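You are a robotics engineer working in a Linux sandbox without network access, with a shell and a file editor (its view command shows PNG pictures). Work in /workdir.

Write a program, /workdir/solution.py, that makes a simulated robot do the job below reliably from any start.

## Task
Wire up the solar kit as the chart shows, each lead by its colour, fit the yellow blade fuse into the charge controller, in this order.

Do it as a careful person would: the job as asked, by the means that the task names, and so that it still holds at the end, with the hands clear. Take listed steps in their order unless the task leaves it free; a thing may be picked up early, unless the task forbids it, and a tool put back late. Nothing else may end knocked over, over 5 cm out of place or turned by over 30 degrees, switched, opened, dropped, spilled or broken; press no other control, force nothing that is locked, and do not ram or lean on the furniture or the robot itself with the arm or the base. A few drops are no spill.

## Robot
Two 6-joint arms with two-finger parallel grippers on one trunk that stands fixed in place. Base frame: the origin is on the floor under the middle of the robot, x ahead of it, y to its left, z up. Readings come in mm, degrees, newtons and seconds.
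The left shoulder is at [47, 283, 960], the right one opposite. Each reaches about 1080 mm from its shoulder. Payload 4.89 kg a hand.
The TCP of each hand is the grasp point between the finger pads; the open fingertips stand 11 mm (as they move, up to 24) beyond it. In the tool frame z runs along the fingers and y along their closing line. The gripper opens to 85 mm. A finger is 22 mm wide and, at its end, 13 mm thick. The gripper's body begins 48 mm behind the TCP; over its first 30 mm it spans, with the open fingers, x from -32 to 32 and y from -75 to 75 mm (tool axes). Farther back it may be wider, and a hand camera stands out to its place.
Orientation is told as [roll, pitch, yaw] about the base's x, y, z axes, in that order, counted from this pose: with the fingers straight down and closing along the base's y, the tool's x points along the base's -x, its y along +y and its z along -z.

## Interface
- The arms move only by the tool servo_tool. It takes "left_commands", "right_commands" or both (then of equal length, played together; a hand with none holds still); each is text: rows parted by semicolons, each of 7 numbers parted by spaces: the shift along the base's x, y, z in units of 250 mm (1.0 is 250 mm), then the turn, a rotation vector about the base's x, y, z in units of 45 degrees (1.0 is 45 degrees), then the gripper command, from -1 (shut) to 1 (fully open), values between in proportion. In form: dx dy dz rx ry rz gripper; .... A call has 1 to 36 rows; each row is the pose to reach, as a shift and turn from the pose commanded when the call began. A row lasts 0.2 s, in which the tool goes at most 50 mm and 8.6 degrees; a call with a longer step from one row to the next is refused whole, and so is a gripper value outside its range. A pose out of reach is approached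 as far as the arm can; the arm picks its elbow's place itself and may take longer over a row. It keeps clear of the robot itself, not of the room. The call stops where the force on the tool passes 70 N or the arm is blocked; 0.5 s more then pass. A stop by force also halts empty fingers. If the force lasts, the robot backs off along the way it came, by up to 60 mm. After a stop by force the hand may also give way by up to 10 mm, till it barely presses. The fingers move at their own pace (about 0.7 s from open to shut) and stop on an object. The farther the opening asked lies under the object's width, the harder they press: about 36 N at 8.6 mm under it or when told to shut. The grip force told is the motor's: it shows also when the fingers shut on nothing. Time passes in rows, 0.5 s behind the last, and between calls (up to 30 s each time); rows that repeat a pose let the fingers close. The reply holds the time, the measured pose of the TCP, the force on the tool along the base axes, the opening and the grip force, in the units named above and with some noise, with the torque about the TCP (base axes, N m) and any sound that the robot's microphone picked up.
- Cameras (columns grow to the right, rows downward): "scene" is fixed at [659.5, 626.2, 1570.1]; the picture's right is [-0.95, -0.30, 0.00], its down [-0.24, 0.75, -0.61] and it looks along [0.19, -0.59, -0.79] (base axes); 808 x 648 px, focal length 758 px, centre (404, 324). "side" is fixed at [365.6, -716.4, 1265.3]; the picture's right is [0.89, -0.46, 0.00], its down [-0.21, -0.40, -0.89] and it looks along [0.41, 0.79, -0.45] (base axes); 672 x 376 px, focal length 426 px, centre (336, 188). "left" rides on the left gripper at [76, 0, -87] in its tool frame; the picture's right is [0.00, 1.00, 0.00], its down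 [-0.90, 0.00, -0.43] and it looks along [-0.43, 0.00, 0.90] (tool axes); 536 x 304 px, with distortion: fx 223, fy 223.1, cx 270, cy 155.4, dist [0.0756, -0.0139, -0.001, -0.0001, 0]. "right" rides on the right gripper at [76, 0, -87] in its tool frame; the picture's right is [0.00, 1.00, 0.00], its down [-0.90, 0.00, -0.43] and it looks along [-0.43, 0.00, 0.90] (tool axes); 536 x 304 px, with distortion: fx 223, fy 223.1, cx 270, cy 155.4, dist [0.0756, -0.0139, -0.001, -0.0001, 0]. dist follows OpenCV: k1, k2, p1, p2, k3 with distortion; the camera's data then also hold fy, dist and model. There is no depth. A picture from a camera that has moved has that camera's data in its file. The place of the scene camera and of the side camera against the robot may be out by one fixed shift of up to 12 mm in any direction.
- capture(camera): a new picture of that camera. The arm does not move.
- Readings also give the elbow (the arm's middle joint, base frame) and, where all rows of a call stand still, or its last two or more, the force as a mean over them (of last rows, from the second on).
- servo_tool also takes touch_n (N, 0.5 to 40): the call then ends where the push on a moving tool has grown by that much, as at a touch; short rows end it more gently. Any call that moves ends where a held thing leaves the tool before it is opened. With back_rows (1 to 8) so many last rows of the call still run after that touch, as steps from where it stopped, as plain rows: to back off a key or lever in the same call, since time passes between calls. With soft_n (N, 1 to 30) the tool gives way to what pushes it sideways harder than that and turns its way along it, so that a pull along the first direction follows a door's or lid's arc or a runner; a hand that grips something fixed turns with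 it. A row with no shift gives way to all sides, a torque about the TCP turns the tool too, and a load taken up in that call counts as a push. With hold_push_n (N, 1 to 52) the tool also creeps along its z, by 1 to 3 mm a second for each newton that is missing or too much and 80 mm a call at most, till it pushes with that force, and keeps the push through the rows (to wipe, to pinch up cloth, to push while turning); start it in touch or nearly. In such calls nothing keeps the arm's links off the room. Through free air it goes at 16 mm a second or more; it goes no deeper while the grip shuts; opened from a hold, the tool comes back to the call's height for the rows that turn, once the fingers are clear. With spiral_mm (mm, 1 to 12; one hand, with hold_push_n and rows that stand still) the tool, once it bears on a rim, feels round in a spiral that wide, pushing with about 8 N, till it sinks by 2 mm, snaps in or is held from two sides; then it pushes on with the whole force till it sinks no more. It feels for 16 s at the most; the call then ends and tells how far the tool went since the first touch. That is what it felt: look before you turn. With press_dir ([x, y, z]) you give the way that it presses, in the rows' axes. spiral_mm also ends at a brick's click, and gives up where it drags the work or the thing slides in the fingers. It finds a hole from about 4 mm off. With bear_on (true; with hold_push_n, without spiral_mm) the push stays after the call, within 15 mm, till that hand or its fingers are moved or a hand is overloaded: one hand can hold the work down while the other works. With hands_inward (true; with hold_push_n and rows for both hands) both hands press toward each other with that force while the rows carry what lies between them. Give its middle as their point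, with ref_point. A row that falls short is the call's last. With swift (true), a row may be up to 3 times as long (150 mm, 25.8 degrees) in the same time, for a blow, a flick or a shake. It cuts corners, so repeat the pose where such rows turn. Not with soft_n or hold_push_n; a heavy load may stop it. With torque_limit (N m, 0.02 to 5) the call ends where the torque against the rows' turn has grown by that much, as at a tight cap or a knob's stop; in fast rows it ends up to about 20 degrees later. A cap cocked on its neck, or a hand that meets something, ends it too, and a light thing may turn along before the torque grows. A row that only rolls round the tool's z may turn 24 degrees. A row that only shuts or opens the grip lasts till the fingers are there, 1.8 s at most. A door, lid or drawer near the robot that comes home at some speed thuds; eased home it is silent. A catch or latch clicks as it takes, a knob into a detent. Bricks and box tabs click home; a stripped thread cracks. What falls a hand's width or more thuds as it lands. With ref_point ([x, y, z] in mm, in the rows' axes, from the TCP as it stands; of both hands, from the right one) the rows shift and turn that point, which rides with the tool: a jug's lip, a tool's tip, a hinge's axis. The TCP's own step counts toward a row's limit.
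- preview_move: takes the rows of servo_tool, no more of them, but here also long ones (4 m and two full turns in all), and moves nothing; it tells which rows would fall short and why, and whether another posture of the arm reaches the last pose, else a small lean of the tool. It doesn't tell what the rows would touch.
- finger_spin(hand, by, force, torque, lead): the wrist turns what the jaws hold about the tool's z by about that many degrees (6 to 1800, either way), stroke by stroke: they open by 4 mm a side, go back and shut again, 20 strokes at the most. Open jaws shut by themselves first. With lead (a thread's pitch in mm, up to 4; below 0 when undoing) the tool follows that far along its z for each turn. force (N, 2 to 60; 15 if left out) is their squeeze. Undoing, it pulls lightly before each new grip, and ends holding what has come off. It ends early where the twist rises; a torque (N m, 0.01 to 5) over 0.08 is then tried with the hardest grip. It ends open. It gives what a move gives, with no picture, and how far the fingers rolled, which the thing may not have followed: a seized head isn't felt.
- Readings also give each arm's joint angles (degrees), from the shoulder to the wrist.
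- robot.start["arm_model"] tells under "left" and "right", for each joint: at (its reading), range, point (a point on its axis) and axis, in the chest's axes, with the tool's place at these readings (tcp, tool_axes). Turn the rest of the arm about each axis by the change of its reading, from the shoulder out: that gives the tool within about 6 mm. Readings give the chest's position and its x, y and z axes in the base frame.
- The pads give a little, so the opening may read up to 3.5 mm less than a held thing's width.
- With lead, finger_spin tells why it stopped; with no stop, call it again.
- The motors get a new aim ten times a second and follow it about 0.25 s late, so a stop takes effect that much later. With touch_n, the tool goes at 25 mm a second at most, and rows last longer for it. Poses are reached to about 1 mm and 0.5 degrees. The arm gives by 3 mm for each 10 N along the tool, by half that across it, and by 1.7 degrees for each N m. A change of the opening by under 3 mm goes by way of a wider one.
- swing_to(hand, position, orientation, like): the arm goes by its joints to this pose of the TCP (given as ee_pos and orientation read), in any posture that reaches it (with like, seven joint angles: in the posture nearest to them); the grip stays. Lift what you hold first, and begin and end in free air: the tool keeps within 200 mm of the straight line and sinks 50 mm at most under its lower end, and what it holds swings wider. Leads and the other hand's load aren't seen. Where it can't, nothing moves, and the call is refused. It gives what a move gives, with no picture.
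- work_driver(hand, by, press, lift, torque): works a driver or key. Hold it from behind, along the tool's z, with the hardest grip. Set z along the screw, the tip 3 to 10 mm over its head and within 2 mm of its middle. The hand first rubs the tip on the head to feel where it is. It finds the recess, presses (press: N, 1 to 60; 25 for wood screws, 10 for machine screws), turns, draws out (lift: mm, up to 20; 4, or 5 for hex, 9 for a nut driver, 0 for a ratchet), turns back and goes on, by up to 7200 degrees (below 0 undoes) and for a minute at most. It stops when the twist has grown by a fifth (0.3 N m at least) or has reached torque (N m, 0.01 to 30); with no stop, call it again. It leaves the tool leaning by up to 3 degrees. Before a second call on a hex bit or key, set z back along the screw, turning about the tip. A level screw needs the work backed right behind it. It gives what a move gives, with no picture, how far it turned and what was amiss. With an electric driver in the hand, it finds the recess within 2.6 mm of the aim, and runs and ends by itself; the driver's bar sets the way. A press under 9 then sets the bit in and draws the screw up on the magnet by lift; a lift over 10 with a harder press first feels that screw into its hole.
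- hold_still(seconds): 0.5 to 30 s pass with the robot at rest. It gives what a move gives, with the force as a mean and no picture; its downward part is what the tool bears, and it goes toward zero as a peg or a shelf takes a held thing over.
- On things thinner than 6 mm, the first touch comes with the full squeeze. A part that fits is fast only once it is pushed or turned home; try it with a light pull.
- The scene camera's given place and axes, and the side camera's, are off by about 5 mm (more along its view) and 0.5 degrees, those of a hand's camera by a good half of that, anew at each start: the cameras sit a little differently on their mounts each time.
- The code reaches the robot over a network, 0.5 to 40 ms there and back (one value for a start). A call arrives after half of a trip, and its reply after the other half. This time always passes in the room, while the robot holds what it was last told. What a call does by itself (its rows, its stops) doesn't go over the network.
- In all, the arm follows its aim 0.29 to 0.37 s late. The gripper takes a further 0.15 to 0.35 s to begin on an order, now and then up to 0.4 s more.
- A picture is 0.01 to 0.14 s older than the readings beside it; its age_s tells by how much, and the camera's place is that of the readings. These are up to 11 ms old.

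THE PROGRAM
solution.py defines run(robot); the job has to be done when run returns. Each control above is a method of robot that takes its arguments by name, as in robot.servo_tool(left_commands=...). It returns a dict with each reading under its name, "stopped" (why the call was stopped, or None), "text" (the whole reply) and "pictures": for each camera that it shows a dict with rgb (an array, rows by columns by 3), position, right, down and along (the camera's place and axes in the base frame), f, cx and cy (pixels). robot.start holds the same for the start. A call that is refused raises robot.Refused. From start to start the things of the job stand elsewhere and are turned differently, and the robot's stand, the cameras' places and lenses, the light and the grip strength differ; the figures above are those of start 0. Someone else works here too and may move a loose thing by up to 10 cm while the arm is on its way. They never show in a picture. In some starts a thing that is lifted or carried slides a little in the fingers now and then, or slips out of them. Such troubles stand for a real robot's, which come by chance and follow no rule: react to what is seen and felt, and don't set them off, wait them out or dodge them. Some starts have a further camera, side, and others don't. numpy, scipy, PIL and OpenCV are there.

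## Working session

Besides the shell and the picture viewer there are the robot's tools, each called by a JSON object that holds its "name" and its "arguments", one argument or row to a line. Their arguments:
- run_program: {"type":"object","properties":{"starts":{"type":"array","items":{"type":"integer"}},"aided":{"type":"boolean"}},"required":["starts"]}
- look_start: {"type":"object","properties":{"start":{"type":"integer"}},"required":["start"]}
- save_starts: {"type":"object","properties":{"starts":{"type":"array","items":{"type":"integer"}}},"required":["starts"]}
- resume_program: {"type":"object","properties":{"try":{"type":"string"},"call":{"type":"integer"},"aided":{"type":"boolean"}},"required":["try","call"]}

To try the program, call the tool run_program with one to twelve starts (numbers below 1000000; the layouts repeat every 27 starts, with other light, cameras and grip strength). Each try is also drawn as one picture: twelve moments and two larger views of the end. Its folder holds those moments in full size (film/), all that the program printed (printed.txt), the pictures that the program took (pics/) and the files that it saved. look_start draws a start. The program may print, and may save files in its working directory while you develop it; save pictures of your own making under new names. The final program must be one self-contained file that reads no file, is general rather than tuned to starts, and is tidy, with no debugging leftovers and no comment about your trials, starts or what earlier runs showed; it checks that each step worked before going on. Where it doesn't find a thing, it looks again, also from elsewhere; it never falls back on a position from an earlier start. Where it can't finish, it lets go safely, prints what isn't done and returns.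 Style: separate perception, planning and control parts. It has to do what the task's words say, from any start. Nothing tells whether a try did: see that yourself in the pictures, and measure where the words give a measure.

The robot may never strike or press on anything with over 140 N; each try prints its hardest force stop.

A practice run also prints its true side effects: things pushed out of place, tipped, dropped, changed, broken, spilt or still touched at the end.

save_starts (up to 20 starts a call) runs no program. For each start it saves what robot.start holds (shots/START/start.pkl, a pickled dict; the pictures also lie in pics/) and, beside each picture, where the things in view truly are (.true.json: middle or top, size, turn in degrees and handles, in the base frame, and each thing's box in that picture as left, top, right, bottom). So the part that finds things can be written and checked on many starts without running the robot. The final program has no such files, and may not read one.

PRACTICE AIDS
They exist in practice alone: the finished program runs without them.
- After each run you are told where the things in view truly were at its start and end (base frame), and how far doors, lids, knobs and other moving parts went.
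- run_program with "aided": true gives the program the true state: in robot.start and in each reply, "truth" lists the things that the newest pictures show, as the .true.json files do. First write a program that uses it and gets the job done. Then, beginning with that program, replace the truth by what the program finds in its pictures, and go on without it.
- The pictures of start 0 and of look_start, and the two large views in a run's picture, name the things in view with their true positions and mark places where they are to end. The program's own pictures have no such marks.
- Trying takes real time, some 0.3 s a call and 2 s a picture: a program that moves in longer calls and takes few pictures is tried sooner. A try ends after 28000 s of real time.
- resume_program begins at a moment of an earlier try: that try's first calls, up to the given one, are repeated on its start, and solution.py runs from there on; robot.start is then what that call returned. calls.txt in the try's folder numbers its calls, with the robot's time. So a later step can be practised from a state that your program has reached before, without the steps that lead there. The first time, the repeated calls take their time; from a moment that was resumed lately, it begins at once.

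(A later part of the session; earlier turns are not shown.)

{"name": "run_program", "arguments": {
  "starts": [3008,3003,3001,3005,3010],
  "aided": true
}}

```text
start 3008: the program ran to its end; ended at 2005 s after 689 calls; force stops 0; side effects: none; picture: runs/034_start3008/film.png
truly, at the start (base frame, mm): yellow kit lead middle [610.0, -265.0, 743.0]; yellow barrel plug middle [656.0, -110.0, 747.0], turned 15.0 degrees; yellow barrel plug middle [696.0, -128.0, 747.0], turned 12.0 degrees; red kit lead middle [740.0, -215.0, 743.0]; red barrel plug middle [723.0, -51.0, 747.0], turned 105.0 degrees; red barrel plug middle [764.0, -65.0, 747.0], turned 49.0 degrees; white kit lead middle [626.0, 317.0, 743.0]; white barrel plug middle [637.0, 155.0, 747.0], turned 109.0 degrees; white barrel plug middle [680.0, 164.0, 747.0], turned 96.0 degrees; blue kit lead middle [777.0, 328.0, 743.0]; blue barrel plug middle [800.0, 168.0, 747.0], turned 123.0 degrees; blue barrel plug middle [843.0, 180.0, 747.0], turned 103.0 degrees; yellow blade fuse middle [732.0, 33.0, 744.0], turned -68.0 degrees; charge controller middle [941.0, 50.0, 779.0], turned -90.0 degrees; fuse rest middle [661.0, 41.0, 748.0], turned -95.0 degrees
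truly, at the end (base frame, mm): yellow kit lead middle [745.0, 254.0, 761.0]; yellow barrel plug middle [866.0, 75.0, 775.0], turned -133.0 degrees; yellow barrel plug middle [866.0, 435.0, 776.0], turned 90.0 degrees; red kit lead middle [717.0, 228.0, 755.0]; red barrel plug middle [866.0, 125.0, 775.0], turned -93.0 degrees; red barrel plug middle [866.0, 265.0, 775.0], turned 61.0 degrees; white kit lead middle [735.0, -135.0, 758.0]; white barrel plug middle [866.0, -25.0, 775.0], turned 90.0 degrees; white barrel plug middle [866.0, -170.0, 775.0], turned 65.0 degrees; blue kit lead middle [793.0, -136.0, 768.0]; blue barrel plug middle [865.0, 25.0, 775.0], turned -170.0 degrees; blue barrel plug middle [866.0, -325.0, 775.0], turned -19.0 degrees; yellow blade fuse middle [925.0, 50.0, 823.0], turned 90.0 degrees; charge controller middle [941.0, 50.0, 779.0], turned -90.0 degrees
Setback: the fingers missed the blue plug
Setback: the fuse would not go into its holder
Done: the kit is wired and the fuse is fitted.
real 3338 s, cpu 213 s, 428 MB, 122 pics

start 3003: the program ran to its end; ended at 1679 s after 543 calls; force stops 1, the hardest at 70 N; side effects: none; picture: runs/034_start3003/film.png
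truly, at the start (base frame, mm): yellow kit lead middle [667.0, -231.0, 744.0]; yellow barrel plug middle [642.0, -69.0, 747.0], turned 55.0 degrees; yellow barrel plug middle [686.0, -71.0, 747.0], turned -110.0 degrees; red kit lead middle [760.0, -262.0, 744.0]; red barrel plug middle [816.0, -121.0, 747.0], turned 98.0 degrees; red barrel plug middle [864.0, -124.0, 747.0], turned 53.0 degrees; white kit lead middle [608.0, 286.0, 742.0]; white barrel plug middle [665.0, 134.0, 747.0], turned 164.0 degrees; white barrel plug middle [703.0, 155.0, 747.0], turned 175.0 degrees; blue kit lead middle [823.0, 195.0, 743.0]; blue barrel plug middle [794.0, 36.0, 747.0], turned 97.0 degrees; blue barrel plug middle [838.0, 34.0, 747.0], turned 86.0 degrees; yellow blade fuse middle [815.0, 149.0, 746.0], turned -139.0 degrees; charge controller middle [941.0, 0.0, 779.0], turned -90.0 degrees; fuse rest middle [681.0, 8.0, 748.0], turned -107.0 degrees
truly, at the end (base frame, mm): yellow kit lead middle [740.0, 209.0, 755.0]; yellow barrel plug middle [866.0, 25.0, 775.0], turned 92.0 degrees; yellow barrel plug middle [866.0, 385.0, 776.0], turned -19.0 degrees; red kit lead middle [761.0, 182.0, 757.0]; red barrel plug middle [866.0, 75.0, 775.0], turned 16.0 degrees; red barrel plug middle [866.0, 215.0, 775.0], turned 171.0 degrees; white kit lead middle [775.0, -190.0, 758.0]; white barrel plug middle [865.0, -220.0, 776.0], turned -164.0 degrees; white barrel plug middle [866.0, -75.0, 775.0], turned -95.0 degrees; blue kit lead middle [737.0, -201.0, 755.0]; blue barrel plug middle [866.0, -25.0, 775.0], turned 64.0 degrees; blue barrel plug middle [866.0, -375.0, 775.0], turned 147.0 degrees; yellow blade fuse middle [925.0, 0.0, 823.0], turned 90.0 degrees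; charge controller middle [941.0, 0.0, 779.0], turned -90.0 degrees
Setback: the fingers missed the blue plug
Setback: the fuse would not go into its holder
Done: the kit is wired and the fuse is fitted.
real 2824 s, cpu 196 s, 424 MB, 108 pics

start 3001: the program ran to its end; ended at 1447 s after 453 calls; force stops 0; side effects: none; picture: runs/034_start3001/film.png
truly, at the start (base frame, mm): yellow kit lead middle [610.0, -372.0, 743.0]; yellow barrel plug middle [659.0, -218.0, 747.0], turned 13.0 degrees; yellow barrel plug middle [699.0, -237.0, 747.0], turned 9.0 degrees; red kit lead middle [843.0, -405.0, 743.0]; red barrel plug middle [825.0, -244.0, 747.0], turned 116.0 degrees; red barrel plug middle [869.0, -245.0, 747.0], turned 65.0 degrees; white kit lead middle [777.0, 276.0, 743.0]; white barrel plug middle [751.0, 116.0, 747.0], turned 95.0 degrees; white barrel plug middle [795.0, 115.0, 747.0], turned 75.0 degrees; blue kit lead middle [762.0, 131.0, 743.0]; blue barrel plug middle [826.0, -4.0, 747.0], turned 113.0 degrees; blue barrel plug middle [868.0, 9.0, 747.0], turned 117.0 degrees; yellow blade fuse middle [809.0, -137.0, 744.0], turned 155.0 degrees; charge controller middle [941.0, -50.0, 779.0], turned -90.0 degrees; fuse rest middle [738.0, -58.0, 748.0], turned -98.0 degrees
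truly, at the end (base frame, mm): yellow kit lead middle [765.0, 153.0, 754.0]; yellow barrel plug middle [866.0, -25.0, 775.0], turned 102.0 degrees; yellow barrel plug middle [866.0, 335.0, 776.0], turned 158.0 degrees; red kit lead middle [709.0, 99.0, 753.0]; red barrel plug middle [866.0, 165.0, 775.0], turned 108.0 degrees; red barrel plug middle [866.0, 25.0, 775.0], turned -172.0 degrees; white kit lead middle [771.0, -237.0, 759.0]; white barrel plug middle [865.0, -270.0, 776.0], turned 175.0 degrees; white barrel plug middle [866.0, -125.0, 775.0], turned 93.0 degrees; blue kit lead middle [762.0, -280.0, 751.0]; blue barrel plug middle [866.0, -75.0, 775.0], turned -15.0 degrees; blue barrel plug middle [863.0, -425.0, 773.0], turned -167.0 degrees; yellow blade fuse middle [925.0, -50.0, 823.0], turned 90.0 degrees; charge controller middle [941.0, -50.0, 779.0], turned -90.0 degrees
Setback: the fuse would not go into its holder
Done: the kit is wired and the fuse is fitted.
real 2418 s, cpu 193 s, 415 MB, 98 pics

start 3005: the program ran to its end; ended at 1455 s after 459 calls; force stops 1, the hardest at 70 N; side effects: none; picture: runs/034_start3005/film.png
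truly, at the start (base frame, mm): yellow kit lead middle [727.0, -319.0, 743.0]; yellow barrel plug middle [666.0, -169.0, 747.0], turned 105.0 degrees; yellow barrel plug middle [708.0, -158.0, 747.0], turned 90.0 degrees; red kit lead middle [869.0, -214.0, 776.0]; red barrel plug middle [804.0, -88.0, 747.0], turned 176.0 degrees; red barrel plug middle [841.0, -64.0, 747.0], turned 125.0 degrees; white kit lead middle [573.0, 298.0, 737.0]; white barrel plug middle [623.0, 143.0, 747.0], turned -137.0 degrees; white barrel plug middle [662.0, 163.0, 747.0], turned -164.0 degrees; blue kit lead middle [700.0, 259.0, 743.0]; blue barrel plug middle [768.0, 111.0, 747.0], turned 139.0 degrees; blue barrel plug middle [805.0, 135.0, 747.0], turned 119.0 degrees; yellow blade fuse middle [625.0, 25.0, 744.0], turned 70.0 degrees; charge controller middle [941.0, 0.0, 779.0], turned -90.0 degrees; fuse rest middle [720.0, 6.0, 748.0], turned -109.0 degrees
truly, at the end (base frame, mm): yellow kit lead middle [752.0, 202.0, 753.0]; yellow barrel plug middle [866.0, 25.0, 775.0], turned -30.0 degrees; yellow barrel plug middle [866.0, 385.0, 776.0], turned 174.0 degrees; red kit lead middle [735.0, 166.0, 755.0]; red barrel plug middle [866.0, 75.0, 775.0], turned 90.0 degrees; red barrel plug middle [866.0, 215.0, 775.0], turned 90.0 degrees; white kit lead middle [774.0, -109.0, 756.0]; white barrel plug middle [865.0, -75.0, 776.0], turned 2.0 degrees; white barrel plug middle [865.0, -220.0, 774.0], turned 135.0 degrees; blue kit lead middle [766.0, -190.0, 749.0]; blue barrel plug middle [866.0, -25.0, 774.0], turned 165.0 degrees; blue barrel plug middle [861.0, -375.0, 772.0], turned -175.0 degrees; yellow blade fuse middle [925.0, 0.0, 823.0], turned 90.0 degrees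; charge controller middle [941.0, 0.0, 779.0], turned -90.0 degrees
Setback: the fuse would not go into its holder
Done: the kit is wired and the fuse is fitted.
real 2414 s, cpu 190 s, 417 MB, 100 pics

start 3010: the program ran to its end; ended at 1543 s after 525 calls; force stops 0; side effects: none; picture: runs/034_start3010/film.png
truly, at the start (base frame, mm): yellow kit lead middle [591.0, -203.0, 741.0]; yellow barrel plug middle [643.0, -49.0, 747.0], turned -24.0 degrees; yellow barrel plug middle [682.0, -69.0, 747.0], turned -14.0 degrees; red kit lead middle [798.0, -206.0, 743.0]; red barrel plug middle [779.0, -45.0, 747.0], turned 117.0 degrees; red barrel plug middle [823.0, -46.0, 747.0], turned 66.0 degrees; white kit lead middle [598.0, 291.0, 742.0]; white barrel plug middle [625.0, 131.0, 747.0], turned 162.0 degrees; white barrel plug middle [667.0, 144.0, 747.0], turned 159.0 degrees; blue kit lead middle [801.0, 399.0, 743.0]; blue barrel plug middle [761.0, 258.0, 747.0], turned 56.0 degrees; blue barrel plug middle [798.0, 235.0, 747.0], turned 61.0 degrees; yellow blade fuse middle [846.0, 107.0, 744.0], turned 42.0 degrees; charge controller middle [941.0, 100.0, 779.0], turned -90.0 degrees
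truly, at the end (base frame, mm): yellow kit lead middle [738.0, 304.0, 754.0]; yellow barrel plug middle [866.0, 125.0, 775.0], turned -139.0 degrees; yellow barrel plug middle [866.0, 485.0, 776.0], turned -8.0 degrees; red kit lead middle [710.0, 256.0, 760.0]; red barrel plug middle [866.0, 175.0, 775.0], turned -80.0 degrees; red barrel plug middle [866.0, 315.0, 775.0], turned -10.0 degrees; white kit lead middle [765.0, -88.0, 756.0]; white barrel plug middle [866.0, 25.0, 775.0], turned -157.0 degrees; white barrel plug middle [865.0, -120.0, 776.0], turned 22.0 degrees; blue kit lead middle [747.0, -100.0, 765.0]; blue barrel plug middle [866.0, 75.0, 775.0], turned 73.0 degrees; blue barrel plug middle [866.0, -275.0, 775.0], turned 89.0 degrees; yellow blade fuse middle [925.0, 99.0, 823.0], turned 90.0 degrees; charge controller middle [941.0, 100.0, 779.0], turned -90.0 degrees
Setback: the fingers missed the blue plug
Setback: the fuse would not go into its holder
Done: the kit is wired and the fuse is fitted.
real 2483 s, cpu 170 s, 417 MB, 104 pics
```

```bash
cd /workdir && for s in 3008 3003 3001 3005 3010; do echo == $s; grep -n "EASED\|pressed\|rock to\|SETBACK" runs/034_start$s/trace.txt | cut -c1-200; done; grep -n -i "force\|stop" runs/034_start3003/calls.txt | tail -5 | cut -c1-300
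```

```text
== 3008
178:    EASED ('fan', 'fan') pop [ 844.4 -325.2  798.6]
270:    EASED ('panel', 'panel') None [849.  434.4 796. ]
364:    rock to -12.0 [-32.4  -0.5  13.5] None
366:    rock to -21.0 [-34.6  -0.2   8.7] None
368:    rock to 12.0 [-24.6  -0.2  27.2] None
370:    rock to 0.0 [-25.9  -0.3  21.9] snap
464:    EASED ('lamp', 'lamp') None [ 849.  -170.2  795.9]
480:    SETBACK the fingers missed the blue plug
486:    pressed white right 14.5 [3.4 0.  0. ] [-13.3  -3.7   3.6] None
488:    rock to 9.0 [-24.4  -0.   22.3] None
496:    pressed white right 13.7 [0.9 0.1 0.4] [-17.2  -2.8   2.5] None
505:    pressed white right 14.2 [0.2 0.  0.2] [-14.3  -3.1   2. ] None
515:    pressed blue left 13.8 [ 0.3 -0.1  0.3] [-16.   -0.5   2.2] None
524:    pressed yellow left 14.2 [0.5 0.  0.5] [-18.    3.    4.6] None
533:    pressed red left 14.0 [ 1.2 -0.2  0.4] [-14.8  -0.6   2.3] None
542:    pressed red left 14.2 [ 0.1 -0.2  0.2] [-15.7   1.7   3.7] None
551:    pressed yellow left 13.9 [ 2.6 -0.2  0.4] [-13.2  -1.3   2.4] None
553:    rock to 12.0 [-24.5   0.   23.8] None
561:    pressed yellow left 13.9 [1.1 0.  0.5] [-17.6  -2.3   2.8] None
625:    pressed blue right 14.1 [0.2 0.1 0.2] [-16.3  -3.3   4.3] None
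634:    pressed white right 14.1 [ 0.4 -0.1  0.2] [-13.8   0.1   1.3] None
643:    pressed white right 14.1 [0.1 0.1 0.3] [-14.3  -1.9   1.4] None
653:    pressed blue left 13.9 [ 0.2 -0.3  0.4] [-16.7   3.9   1.2] None
662:    pressed yellow left 14.3 [ 0.3 -0.2  0.3] [-15.8  -1.    2.4] None
671:    pressed red left 14.1 [ 0.5 -0.2  0.5] [-15.   -1.6   3. ] None
680:    pressed red left 14.3 [ 0.1 -0.2  0.2] [-13.2   1.8   1.4] None
689:    pressed yellow left 14.0 [ 0.2 -0.1  0.2] [-15.3  -2.2   3.3] None
737:    SETBACK the fuse would not go into its holder
815:    pressed blue right 14.0 [0.3 0.  0.3] [-15.7  -0.4   1.1] None
824:    pressed white right 14.1 [0.2 0.  0.2] [-14.   -2.2   3.7] None
833:    pressed white right 14.1 [0.2 0.1 0.3] [-16.2  -2.7   2.3] None
843:    pressed blue left 14.8 [ 0.7 -0.3  0.3] [-13.8   0.5   3.8] None
852:    pressed yellow left 14.0 [ 0.2 -0.3  0.2] [-15.5   0.    2.6] None
861:    pressed red left 14.1 [ 0.2 -0.2  0.3] [-16.4  -0.6   1.6] None
870:    pressed red left 14.1 [ 0.2 -0.1  0.2] [-12.8  -2.1   2.2] None
879:    pressed yellow left 14.0 [0.2 0.1 0.4] [-15.5   0.7   1.3] None
== 3003
177:    EASED ('fan', 'fan') pop [ 845.7 -375.2  795.2]
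271:    EASED ('panel', 'panel') None [850.1 384.7 796.9]
458:    EASED ('lamp', 'lamp') None [ 850.3 -220.2  796. ]
471:    SETBACK the fingers missed the blue plug
478:    pressed white right 14.2 [ 3.5 -0.2  0.5] [-16.3  -2.6   3.9] None
480:    rock to 9.0 [-24.6   0.   21.1] None
488:    pressed white right 14.4 [ 0.8 -0.2  0.2] [-12.5  -3.2   1.5] None
497:    pressed white right 13.8 [0.5 0.1 0.4] [-14.9  -3.5   2.6] None
506:    pressed blue right 14.0 [0.2 0.3 0.2] [-13.4  -1.8   1.2] None
516:    pressed yellow left 14.0 [ 0.2 -0.2  0.2] [-16.7   3.5   3.9] None
525:    pressed red left 14.0 [ 0.4 -0.3  0.4] [-15.3   2.5   2.6] None
534:    pressed red left 14.2 [0.2 0.  0.3] [-14.5  -0.3   1. ] None
543:    pressed yellow left 13.8 [ 2.2 -0.1  0.2] [-13.9   2.1   2.4] None
545:    rock to 12.0 [-25.3   0.1  23.1] None
553:    pressed yellow left 14.2 [ 1.3 -0.1 -0.1] [-14.7   3.4   2. ] None
618:    pressed blue right 14.1 [0.3 0.1 0.3] [-15.2   1.9   2.2] None
627:    pressed white right 13.9 [0.3 0.2 0.2] [-15.2  -1.7   3.3] None
636:    pressed white right 13.9 [0.2 0.  0.3] [-16.   -3.1   2.9] None
645:    pressed blue right 14.2 [0.2 0.  0.2] [-16.3  -3.3   2.9] None
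655:    pressed yellow left 14.3 [ 0.1 -0.1  0.2] [-15.9   6.7   2.7] None
664:    pressed red left 14.1 [ 0.4 -0.1  0.4] [-16.7   3.4   5.6] None
673:    pressed red left 14.1 [ 0.2 -0.2  0.3] [-14.9   0.1   3.8] None
682:    pressed yellow left 14.0 [0.2 0.  0.3] [-12.    1.3   2.5] None
730:    SETBACK the fuse would not go into its holder
== 3001
236:    EASED ('fan', 'fan') pop [ 844.8 -425.1  796.8]
330:    EASED ('panel', 'panel') None [850.6 334.3 796.4]
470:    EASED ('lamp', 'lamp') None [ 849.7 -270.6  795.2]
483:    pressed blue right 14.2 [3.2 0.3 0.5] [-14.    2.2   2.1] None
485:    rock to 12.0 [-21.4  -0.4  24. ] None
493:    pressed blue right 14.1 [2.6 0.1 0.2] [-11.7  -1.6   3. ] None
502:    pressed white right 14.1 [3.4 0.2 0.4] [-14.4  -2.9   1.7] None
504:    rock to 9.0 [-23.1  -0.1  22.4] None
512:    pressed white right 14.3 [0.5 0.  0.5] [-14.2  -0.4   1.7] None
521:    pressed white right 13.8 [0.2 0.2 0.3] [-14.2  -0.5   2.9] None
530:    pressed blue right 14.1 [0.2 0.  0.2] [-13.5  -3.8   1.1] None
539:    pressed yellow right 13.8 [0.3 0.1 0.3] [-14.1   0.9   2.2] None
549:    pressed red left 13.9 [ 0.2 -0.4  0.1] [-16.4   2.4   0.4] None
558:    pressed red left 13.8 [0.2 0.  0.2] [-15.8  -0.1   4.5] None
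567:    pressed yellow left 13.6 [ 2.3 -0.2  0.1] [-18.   -1.3   1.2] None
569:    rock to 12.0 [-23.1   0.3  23. ] None
577:    pressed yellow left 14.2 [1.3 0.3 0.3] [-17.7  -1.    0.7] None
625:    SETBACK the fuse would not go into its holder
== 3005
180:    EASED ('panel', 'panel') None [851.5 384.8 796.3]
307:    EASED ('fan', 'fan') None [ 845.7 -375.6  795.8]
400:    EASED ('controller', 'lamp') None [848.7 -74.9 795.5]
482:    pressed blue right 13.9 [2.5 0.  0.5] [-13.5  -1.7   2. ] None
484:    rock to 12.0 [-22.3  -0.6  23.1] None
492:    pressed blue right 13.8 [1.2 0.1 0.2] [-13.2  -2.    2.6] None
501:    pressed white right 14.2 [ 0.5 -0.2  0.4] [-15.9  -1.7   5.6] None
510:    pressed white right 14.1 [3.7 0.3 0.3] [-15.7  -3.6   2. ] None
512:    rock to 12.0 [-23.   -0.4  20.8] None
520:    pressed white right 14.3 [0.7 0.  0.5] [-12.8  -1.4   1.2] None
529:    pressed blue right 14.2 [ 0.5 -0.1  0.5] [-15.3  -3.4   1.9] None
538:    pressed yellow left 14.2 [ 0.4 -0.3  0.3] [-15.4   0.8   3.6] None
547:    pressed red left 14.1 [0.2 0.  0.2] [-15.5   2.3   4.8] None
556:    pressed red left 14.0 [ 0.3 -0.3  0.2] [-13.4   0.    1.7] None
565:    pressed yellow left 14.1 [2.1 0.1 0.1] [-16.9  -0.5   1.6] None
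567:    rock to 12.0 [-24.7  -0.5  22.2] None
575:    pressed yellow left 14.3 [1.1 0.2 0.1] [-16.    0.3   2.3] None
632:    SETBACK the fuse would not go into its holder
== 3010
177:    EASED ('fan', 'fan') pop [ 844.4 -275.5  791.8]
272:    EASED ('panel', 'panel') None [851.2 484.5 796.9]
416:    EASED ('lamp', 'lamp') None [ 848.2 -120.3  796.7]
432:    SETBACK the fingers missed the blue plug
439:    pressed white right 14.3 [5.6 0.1 0.3] [-16.2  -2.8   3.4] None
441:    rock to 9.0 [-22.5  -0.1  22.4] None
449:    pressed white right 14.0 [ 0.8 -0.1  0.2] [-15.   -5.    2.5] None
459:    pressed white left 14.1 [ 0.8 -0.3  0.3] [-14.5   3.1   2.8] None
468:    pressed blue left 14.0 [ 0.3 -0.2  0.4] [-16.2   1.4   1.6] None
477:    pressed yellow left 13.8 [ 0.2 -0.2  0.2] [-17.1   1.1   3.6] None
486:    pressed red left 13.9 [ 0.4 -0.1  0.4] [-14.9   2.2   1.9] None
495:    pressed red left 14.0 [0.2 0.  0.3] [-16.6   1.4   1.3] None
504:    pressed yellow left 14.5 [1.8 0.3 0.3] [-16.2  -0.1   3.3] None
506:    rock to 12.0 [-23.6   0.1  23.6] None
514:    pressed yellow left 13.9 [1.  0.2 0.4] [-16.6   0.7   2.4] None
585:    pressed blue right 13.9 [0.2 0.1 0.3] [-15.   -3.1   1.5] None
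594:    pressed white right 14.1 [0.2 0.1 0.1] [-14.5  -0.3   2.4] None
604:    pressed white left 14.3 [ 0.3 -0.1  0.4] [-14.9   3.2   2.8] None
613:    pressed blue left 13.7 [ 0.1 -0.1  0.2] [-14.7   0.    2.3] None
622:    pressed yellow left 14.0 [0.2 0.3 0.3] [-13.6  -1.8   1.5] None
631:    pressed red left 13.8 [0.4 0.  0.2] [-14.3  -0.5   4. ] None
640:    pressed red left 14.0 [0.2 0.  0.3] [-14.8   2.    2.2] None
649:    pressed yellow left 13.9 [ 0.2 -0.1  0.3] [-16.8  -1.    3.7] None
700:    SETBACK the fuse would not go into its holder
```

```bash
cd /workdir && cat exp/light.py | head -70; cat tools/build.py; ls exp; grep -n "def trace\b\|def trace(" -A22 exp/*.py tools/*.py src/*.py | head -80; grep -n "70\b" runs/034_start3003/calls.txt | tail -3 | cut -c1-250; grep -n "stopped\|STOP" runs/034_start3003/trace.txt | cut -c1-200| tail
```

```text
def seen(skills, hand, word, near):
    skills.arms.look(hand)
    T = [t for t in SPY[0].snaps[-1]['truth'] or [] if word in t['name']]
    return min(T, key=lambda t: np.linalg.norm(np.array(t['centre']) - near)) if T else None
OFFS = [(0, 0), (1.5, 0), (-1.5, 0), (3, 0), (-3, 0), (0, 2.5), (5, 0), (-5, 0), (0, 0)]
def cycle(self):
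    arms, hand = self.arms, self.grasp.hand
    home = self.planner.fitting_pose(hand, self.held); off = OFFS.pop(0); o = vec(*off, 0)
    def log(tag):
        t = seen(self, hand, 'blade', home.p)
        trace('EXP', off, tag, arms.pose(hand).p - home.p, 'F', arms.force(hand), arms.reading.get('heard'), t and (t['centre'], t.get('tilt')), 't%.1f' % arms.reading['clock'])
    self.carry(home.shifted(45 * UP), rest=0)
    arms.settle(hand, home.shifted(20 * UP + o)); log('ready')
    if not OFFS:
        for z in np.arange(12, -8, -1.0):
            arms.follow({hand: [home.shifted(z * UP)]}, pace=2.0, rest=2); trace('EXP step', z, '%.1f' % (arms.pose(hand).p - home.p)[2], arms.force(hand), arms.reading.get('heard'))
    else:
        arms.probe(hand, home.shifted(o - 5 * UP), 4.0, pace=2.0); log('touch')
        if not arms.heard_catch():
            arms.press(hand, [arms.aim[hand]] * 5, -UP, 22.0, spiral_mm=6.0); log('spiral')
    arms.move(hand, arms.aim[hand].shifted(30 * UP), pace=6.0); log('out')
    arms.move(hand, home.shifted(45 * UP))
    self.set_down(self.planner._on_controller(30, *((58, 40) if self.kit.frame.to_local(self.grasp.thing.pose.p)[1] > 0 else (-58, -40))) if False else self.grasp.thing.pose)
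_let_go = Skills.let_go
EASE = [6.0, 7.0, 7.5, 8.0]
def let_go(self):
    if len(self.kit.seated) > 4 - len(EASE):
        hand = self.grasp.hand; e = EASE.pop()
        self.arms.follow({hand: [self.arms.aim[hand].shifted(-e * self.kit.frame.R[:, 0])]}, pace=3.0)
        trace("EASED", e, self.arms.reading.get("heard"), self.arms.pose(hand).p)
    _let_go(self)
Skills.let_go = let_go
def run(robot):
    job = Job(robot); job.prepare(); job.stow_fuse()
    Skills.fit_fuse = cycle
    for _ in range(14):
        if OFFS: job.handle('fuse', 'yellow', functools.partial(job.planner.for_fuse, fit=True), tries=3)
    for port in PORTS:
        job.handle('plug', job.wiring[port], functools.partial(job.planner.for_second_plug, socket=('controller', port)), tries=3)
    def show():
        job.arms.view(None, job.kit.frame.to_world((0, 0, 35)), 230, 0, 25)
        trace('EXP plugs', [(t['name'][:3], t['centre']) for t in SPY[0].snaps[-1]['truth'] if 'plug' in t['name'] and t['centre'][2] > 760])
    show(); job.press_plugs_home(); show()
    job.withdraw()
"""build.py [final | dev | exp/file.py]"""
import glob, sys, re
mode = sys.argv[1] if len(sys.argv) > 1 else 'dev'
text = ''.join(open(f).read() for f in sorted(glob.glob('/workdir/src/*.py')))
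if mode == 'final':
    text = ''.join(l for l in text.splitlines(True) if '#DEV' not in l)
else:
    if mode != 'dev': text += '\n\n' + open(mode).read()
    text += open('/workdir/tools/dev.py').read()
compile(text, 'solution.py', 'exec')
open('/workdir/solution.py', 'w').write(text)
print(len(text.splitlines()), 'lines')
base.py
e1.py
e2.py
e5.py
ease.py
hoist1.py
light.py
motion.py
peek.py
proud.py
pull.py
wig.py
tools/dev.py:34:def trace(*a): SPY[0].log('   ', *a)
tools/dev.py-35-def trace_hold(skills, home):
tools/dev.py-36-    hand = skills.grasp.hand; skills.arms.look(hand); T = SPY[0].snaps[-1]['truth']
tools/dev.py-37-    want = (skills.arms.pose(hand) @ skills.held).p
tools/dev.py-38-    near = [np.array(t['centre']) - want for t in T or [] if skills.grasp.thing.colour in t['name'] and ('plug' in t['name'] or 'blade' in t['name'])]
tools/dev.py-39-    if near: trace('hold truth-nominal', min(near, key=np.linalg.norm))
tools/dev.py-40-_run = run
tools/dev.py-41-def run(robot):
tools/dev.py-42-    SPY[:] = [Spy(robot)]; t0 = time.time()
tools/dev.py-43-    try: _run(SPY[0])
tools/dev.py-44-    except Exception: SPY[0].log(traceback.format_exc()); print('CRASH', traceback.format_exc().splitlines()[-1])
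tools/dev.py-45-    finally: SPY[0].save(); print('real %.0f s, cpu %.0f s, %d MB, %d pics' % (time.time() - t0, time.process_time(), resource.getrusage(resource.RUSAGE_SELF).ru_maxrss / 1024, len(SPY[0].snaps)))
--
tools/off.py:20:def trace(*a): print(*a)
tools/off.py-21-JOB=[]
tools/off.py-22-np.set_printoptions(precision=1,suppress=True,linewidth=190)
tools/off.py-23-class Run:
tools/off.py-24-    """views of a run, with the final calibration"""
tools/off.py-25-    def __init__(s,name):
tools/off.py-26-        s.dir=sorted(glob.glob(f'/workdir/runs/{name}'))[-1]; s.L=pickle.load(open(s.dir+'/snaps.pkl','rb')); s.cams={}
tools/off.py-27-        for p in s.L:
tools/off.py-28-            if isinstance(p['rgb'],bytes): p['rgb']=cv2.imdecode(np.frombuffer(p['rgb'],np.uint8),1)
tools/off.py-29-            if p['cam'] not in s.cams: s.cams[p['cam']]=Camera(p)
tools/off.py-30-            c=s.cams[p['cam']]
tools/off.py-31-            if 'mount' in p: c.mount=Pose(*p['mount']); c.table_tint=p['tint']
tools/off.py-32-        s.start=int(s.dir.split('start')[-1])
tools/off.py-33-    def view(s,i): return mkview(s.L[i],s.cams)
tools/off.py-34-    def kit(s,i=-1):
tools/off.py-35-        k=next(p['kit'] for p in s.L[i:] if 'kit' in p); return Kit(Pose(k[0],k[1]),dict(k[2]),dict(k[3]),k[4])
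tools/off.py-36-    def named(s,n): return [i for i,p in enumerate(s.L) if n in p['name']]
tools/off.py-37-    def truth(s,i,n): return [np.array(t['centre']) for t in s.L[i]['truth'] or [] if n in t['name']]
tools/off.py-38-    def space(s,i=-1):
tools/off.py-39-        sp=Space(pickle.load(open('/workdir/shots/0/start.pkl','rb'))); sp.update(s.kit(i)); return sp
tools/off.py-40-def boxes(v,kit,s=1.5,bx=None):
tools/off.py-41-    im=cv2.resize(v.rgb,None,fx=s,fy=s,interpolation=cv2.INTER_CUBIC)
tools/off.py-42-    for lo,hi in (kit.device_boxes() if bx is None else bx):
324:324 1170.9 s servo_tool
370:370 1268.0 s capture
470:470 1490.3 s capture
268:#166 t580.8 do>_carry_out>plug_in>_insert>probe L [852.2, 385.0, 797.1] [0, -25, 0] F [-1.1, 1.0, -0.2] o 14.0 g41 {'stopped': "stopped in row 13 (left hand): the force on the tool changed by as m
314:#190 t701.5 do>lay_aside>_carry_out>set_down>probe L [646.6, -78.0, 767.5] [0, -25, -96] F [0.0, 0.2, 1.4] o 13.7 g41 {'stopped': "stopped in row 9 (left hand): the force on the tool changed by as
363:#218 t845.1 do>_carry_out>plug_in>_insert>probe L [853.7, 74.7, 794.7] [0, -24, 0] F [0.6, 0.5, -0.8] o 14.0 g40 {'stopped': "stopped in row 14 (left hand): the force on the tool changed by as muc
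387:#237 t894.0 do>_carry_out>plug_in>_insert>probe L [853.2, 214.7, 795.5] [0, -25, 0] F [-3.9, 1.8, 0.0] o 14.0 g41 {'stopped': "stopped in row 13 (left hand): the force on the tool changed by as mu
431:#263 t1035.5 do>_carry_out>plug_in>_insert>probe R [852.5, -75.4, 795.4] [0, -25, 0] F [-1.9, 0.4, -1.1] o 14.1 g41 {'stopped': "stopped in row 13 (right hand): the force on the tool changed by as
455:#282 t1084.0 do>_carry_out>plug_in>_insert>probe R [854.1, -220.5, 796.6] [0, -24, 0] F [0.1, 0.1, -0.7] o 14.0 g41 {'stopped': "stopped in row 13 (right hand): the force on the tool changed by as
604:#399 t1337.8 do>finish_leads>_carry_out>plug_in>_insert>probe R [852.5, -375.3, 796.7] [0, -25, 0] F [-0.9, -0.3, -0.1] o 13.9 g40 {'stopped': "stopped in row 14 (right hand): the force on the too
724:#495 t1546.9 it_fuse>_carry_out>fit_fuse>fit_fuse>_insert>probe L [912.2, -0.7, 842.8] [0, -43, -1] F [-0.1, -0.1, 0.4] o 29.0 g41 {'stopped': 'stopped in row 18 (left hand): the force on the tool
726:#496 t1564.9 it_fuse>_carry_out>fit_fuse>fit_fuse>_insert>press L [914.7, -7.2, 839.1] [9, -51, -7] F [-2.1, 1.6, 2.5] o 29.0 g41 {'stopped': 'stopped in row 5 (left hand): it sank and bears again
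733:#501 t1578.8 do>fit_fuse>_recover>set_down>probe L [896.8, 66.4, 831.8] [0, 48, 142] F [-0.2, 0.4, 0.8] o 29.0 g40 {'stopped': "stopped in row 7 (left hand): the force on the tool changed by as mu
```

```bash
cd /workdir && sed -n 718,732p runs/034_start3003/trace.txt | cut -c1-260; echo; sed -n 620,634p runs/034_start3005/trace.txt | cut -c1-260; echo; sed -n 476,495p runs/034_start3001/trace.txt | cut -c1-260
```

```text
#490 t1533.9 do>fit_fuse>_carry_out>lift>move L [861.1, 92.7, 876.9] [0, 48, 143] F [0.9, 0.0, -0.3] o 29.1 g41 
#491 t1539.5 fit_fuse>_carry_out>fit_fuse>fit_fuse>carry>travel L [911.1, -1.3, 892.6] [0, -42, 0] F [0.0, -0.1, -0.1] o 29.0 g41 
#492 t1541.5 e>_carry_out>fit_fuse>fit_fuse>_insert>settle>move L [911.0, -0.7, 868.1] [0, -42, 0] F [0.1, -0.5, 0.3] o 29.0 g41 
#493 t1542.8 e>_carry_out>fit_fuse>fit_fuse>_insert>settle>move L [911.8, 0.0, 867.1] [0, -42, -1] F [-0.5, -0.9, -0.3] o 29.0 g41 
#494 pic 99 left se>_carry_out>fit_fuse>fit_fuse>_insert>trace_hold
    hold truth-nominal [6.1 0.  3.4]
#495 t1546.9 it_fuse>_carry_out>fit_fuse>fit_fuse>_insert>probe L [912.2, -0.7, 842.8] [0, -43, -1] F [-0.1, -0.1, 0.4] o 29.0 g41 {'stopped': 'stopped in row 18 (left hand): the force on the tool passed its limit at 70 N (the readings are from after the stop)
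    push to [ 0.7 -0.4 -4.8] None
#496 t1564.9 it_fuse>_carry_out>fit_fuse>fit_fuse>_insert>press L [914.7, -7.2, 839.1] [9, -51, -7] F [-2.1, 1.6, 2.5] o 29.0 g41 {'stopped': 'stopped in row 5 (left hand): it sank and bears again, or is held from two sides; the commanded pose is now the measu
    spiral to [ 3.2 -6.9 -8.5] None
#497 t1567.2 _fuse>_carry_out>fit_fuse>fit_fuse>_draw_back>move L [914.9, -6.9, 866.3] [9, -51, -7] F [-0.2, -0.2, 0.7] o 29.0 g41 {'stops so far': '1, the hardest at 70 N'}
#498 t1569.0 do>fit_fuse>_carry_out>fit_fuse>fit_fuse>move L [911.7, 0.2, 892.3] [0, -42, 0] F [0.7, -0.4, 0.7] o 29.0 g41 {'stops so far': '1, the hardest at 70 N'}
    SETBACK the fuse would not go into its holder
#499 t1574.6 do>fit_fuse>_recover>set_down>carry>travel L [857.0, 97.8, 869.7] [0, 48, 143] F [-0.2, -0.1, -0.7] o 29.0 g41 {'stops so far': '1, the hardest at 70 N'}
#500 t1576.8 do>fit_fuse>_recover>set_down>move L [897.7, 66.5, 843.3] [0, 48, 142] F [-0.6, -0.1, 0.4] o 29.0 g41 {'stops so far': '1, the hardest at 70 N'}

#406 t1316.3 do>fit_fuse>_carry_out>pinch>grip R [900.0, -66.3, 829.4] [0, 55, -141] F [0.2, 0.9, -1.0] o 29.2 g25 
#407 t1318.1 do>fit_fuse>_carry_out>lift>move R [855.8, -101.5, 868.4] [0, 55, -141] F [0.9, -1.0, -0.4] o 29.2 g25 
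#408 t1323.7 fit_fuse>_carry_out>fit_fuse>fit_fuse>carry>travel R [913.8, -0.1, 892.6] [0, -35, 0] F [-0.7, -0.7, 0.9] o 29.2 g25 
#409 t1325.7 e>_carry_out>fit_fuse>fit_fuse>_insert>settle>move R [913.4, -0.1, 867.4] [0, -35, 0] F [0.1, 0.8, 0.1] o 29.2 g26 
#410 pic 91 right se>_carry_out>fit_fuse>fit_fuse>_insert>trace_hold
    hold truth-nominal [6.5 0.2 1.8]
#411 t1329.8 it_fuse>_carry_out>fit_fuse>fit_fuse>_insert>probe R [913.2, -0.2, 843.6] [0, -36, 0] F [-2.6, 0.7, 3.7] o 29.1 g25 {'stopped': 'stopped in row 17 (right hand): the force on the tool passed its limit at 70 N (the readings are from after the stop);
    push to [ 0.1 -0.2 -3.5] None
#412 t1347.0 it_fuse>_carry_out>fit_fuse>fit_fuse>_insert>press R [915.0, -3.1, 843.5] [0, -36, 1] F [-4.3, -4.0, 6.2] o 29.1 g24 {'the right tool went since the first touch': [1.3, -3.0, 0.0], 'stops so far': '1, the hardest at 70 N'}
    spiral to [ 1.9 -3.1 -3.6] None
#413 t1349.0 _fuse>_carry_out>fit_fuse>fit_fuse>_draw_back>move R [915.6, -2.1, 862.6] [0, -36, 1] F [0.7, -0.4, 0.3] o 29.1 g25 {'stops so far': '1, the hardest at 70 N'}
#414 t1350.8 do>fit_fuse>_carry_out>fit_fuse>fit_fuse>move R [913.8, 0.8, 888.5] [0, -35, 0] F [0.8, 0.7, -0.9] o 29.1 g25 {'stops so far': '1, the hardest at 70 N'}
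    SETBACK the fuse would not go into its holder
#415 t1356.4 do>fit_fuse>_recover>set_down>carry>travel R [852.6, -103.7, 857.6] [0, 55, -140] F [0.2, -0.8, 0.9] o 29.1 g25 {'stops so far': '1, the hardest at 70 N'}
#416 t1358.7 do>fit_fuse>_recover>set_down>move R [895.7, -67.3, 837.7] [0, 55, -141] F [0.2, 0.2, -0.3] o 29.1 g25 {'stops so far': '1, the hardest at 70 N'}

    rest off by 0 -1
#289 t1077.1 do>press_plugs_home>press_home>hover>travel R [821.9, -426.2, 852.6] [0, -25, 0] F [-0.8, 0.5, 0.5] o 27.8 g0 
#290 t1079.3 _plugs_home>press_home>_press_in>pinch>settle>move R [839.0, -425.5, 816.7] [0, -25, 0] F [-0.3, -0.4, 1.0] o 27.8 g0 
#291 t1080.5 _plugs_home>press_home>_press_in>pinch>settle>move R [838.0, -425.8, 816.5] [0, -25, 0] F [0.4, -0.1, 0.1] o 27.8 g0 
#292 t1083.4 >press_plugs_home>press_home>_press_in>pinch>probe R [849.0, -426.2, 793.2] [0, -25, 0] F [0.4, 0.0, -0.1] o 27.8 g0 
#293 t1085.2 o>press_plugs_home>press_home>_press_in>pinch>grip R [849.0, -426.0, 793.3] [0, -25, 0] F [-0.3, 1.1, -0.6] o 14.2 g29 
#294 t1087.7 do>press_plugs_home>press_home>_press_in>press R [852.2, -425.7, 793.8] [0, -25, 0] F [-14.0, 2.2, 2.1] o 14.2 g29 
    pressed blue right 14.2 [3.2 0.3 0.5] [-14.    2.2   2.1] None
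#295 t1089.1 do>press_plugs_home>press_home>_rock>press R [857.8, -425.9, 799.5] [0, -13, 0] F [-8.3, -0.4, 2.7] o 14.2 g28 
    rock to 12.0 [-21.4  -0.4  24. ] None
#296 t1091.1 do>press_plugs_home>press_home>let_go>let_go>grip R [857.8, -425.9, 799.6] [0, -13, 0] F [-1.6, 0.2, -0.7] o 28.1 g0 
#297 t1092.8 do>press_plugs_home>press_home>let_go>let_go>move R [847.4, -427.8, 853.8] [0, -13, 0] F [0.3, -0.1, -0.4] o 28.1 g0 
#298 t1095.0 _plugs_home>press_home>_press_in>pinch>settle>move R [839.9, -426.2, 816.1] [0, -25, 0] F [-1.2, 0.4, 0.4] o 28.1 g0 
#299 t1096.3 _plugs_home>press_home>_press_in>pinch>settle>move R [837.7, -425.8, 816.2] [0, -25, 0] F [0.7, 0.0, -0.7] o 28.1 g0 
#300 t1099.1 >press_plugs_home>press_home>_press_in>pinch>probe R [849.2, -425.3, 792.4] [0, -25, 0] F [-0.2, -0.6, 0.5] o 28.1 g0 
#301 t1100.7 o>press_plugs_home>press_home>_press_in>pinch>grip R [849.2, -425.6, 792.5] [0, -25, 0] F [0.3, -2.0, 0.1] o 14.1 g29 
#302 t1103.2 do>press_plugs_home>press_home>_press_in>press R [851.8, -425.5, 792.7] [0, -24, 0] F [-11.7, -1.6, 3.0] o 14.1 g29 
    pressed blue right 14.1 [2.6 0.1 0.2] [-11.7  -1.6   3. ] None
#303 t1105.2 do>press_plugs_home>press_home>let_go>let_go>grip R [851.8, -425.6, 792.7] [0, -24, 0] F [-0.2, -0.1, -1.0] o 27.8 g0 
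#304 t1106.8 do>press_plugs_home>press_home>let_go>let_go>move R [829.5, -424.7, 847.8] [0, -25, 0] F [-0.7, 0.3, 0.1] o 27.8 g0 
```

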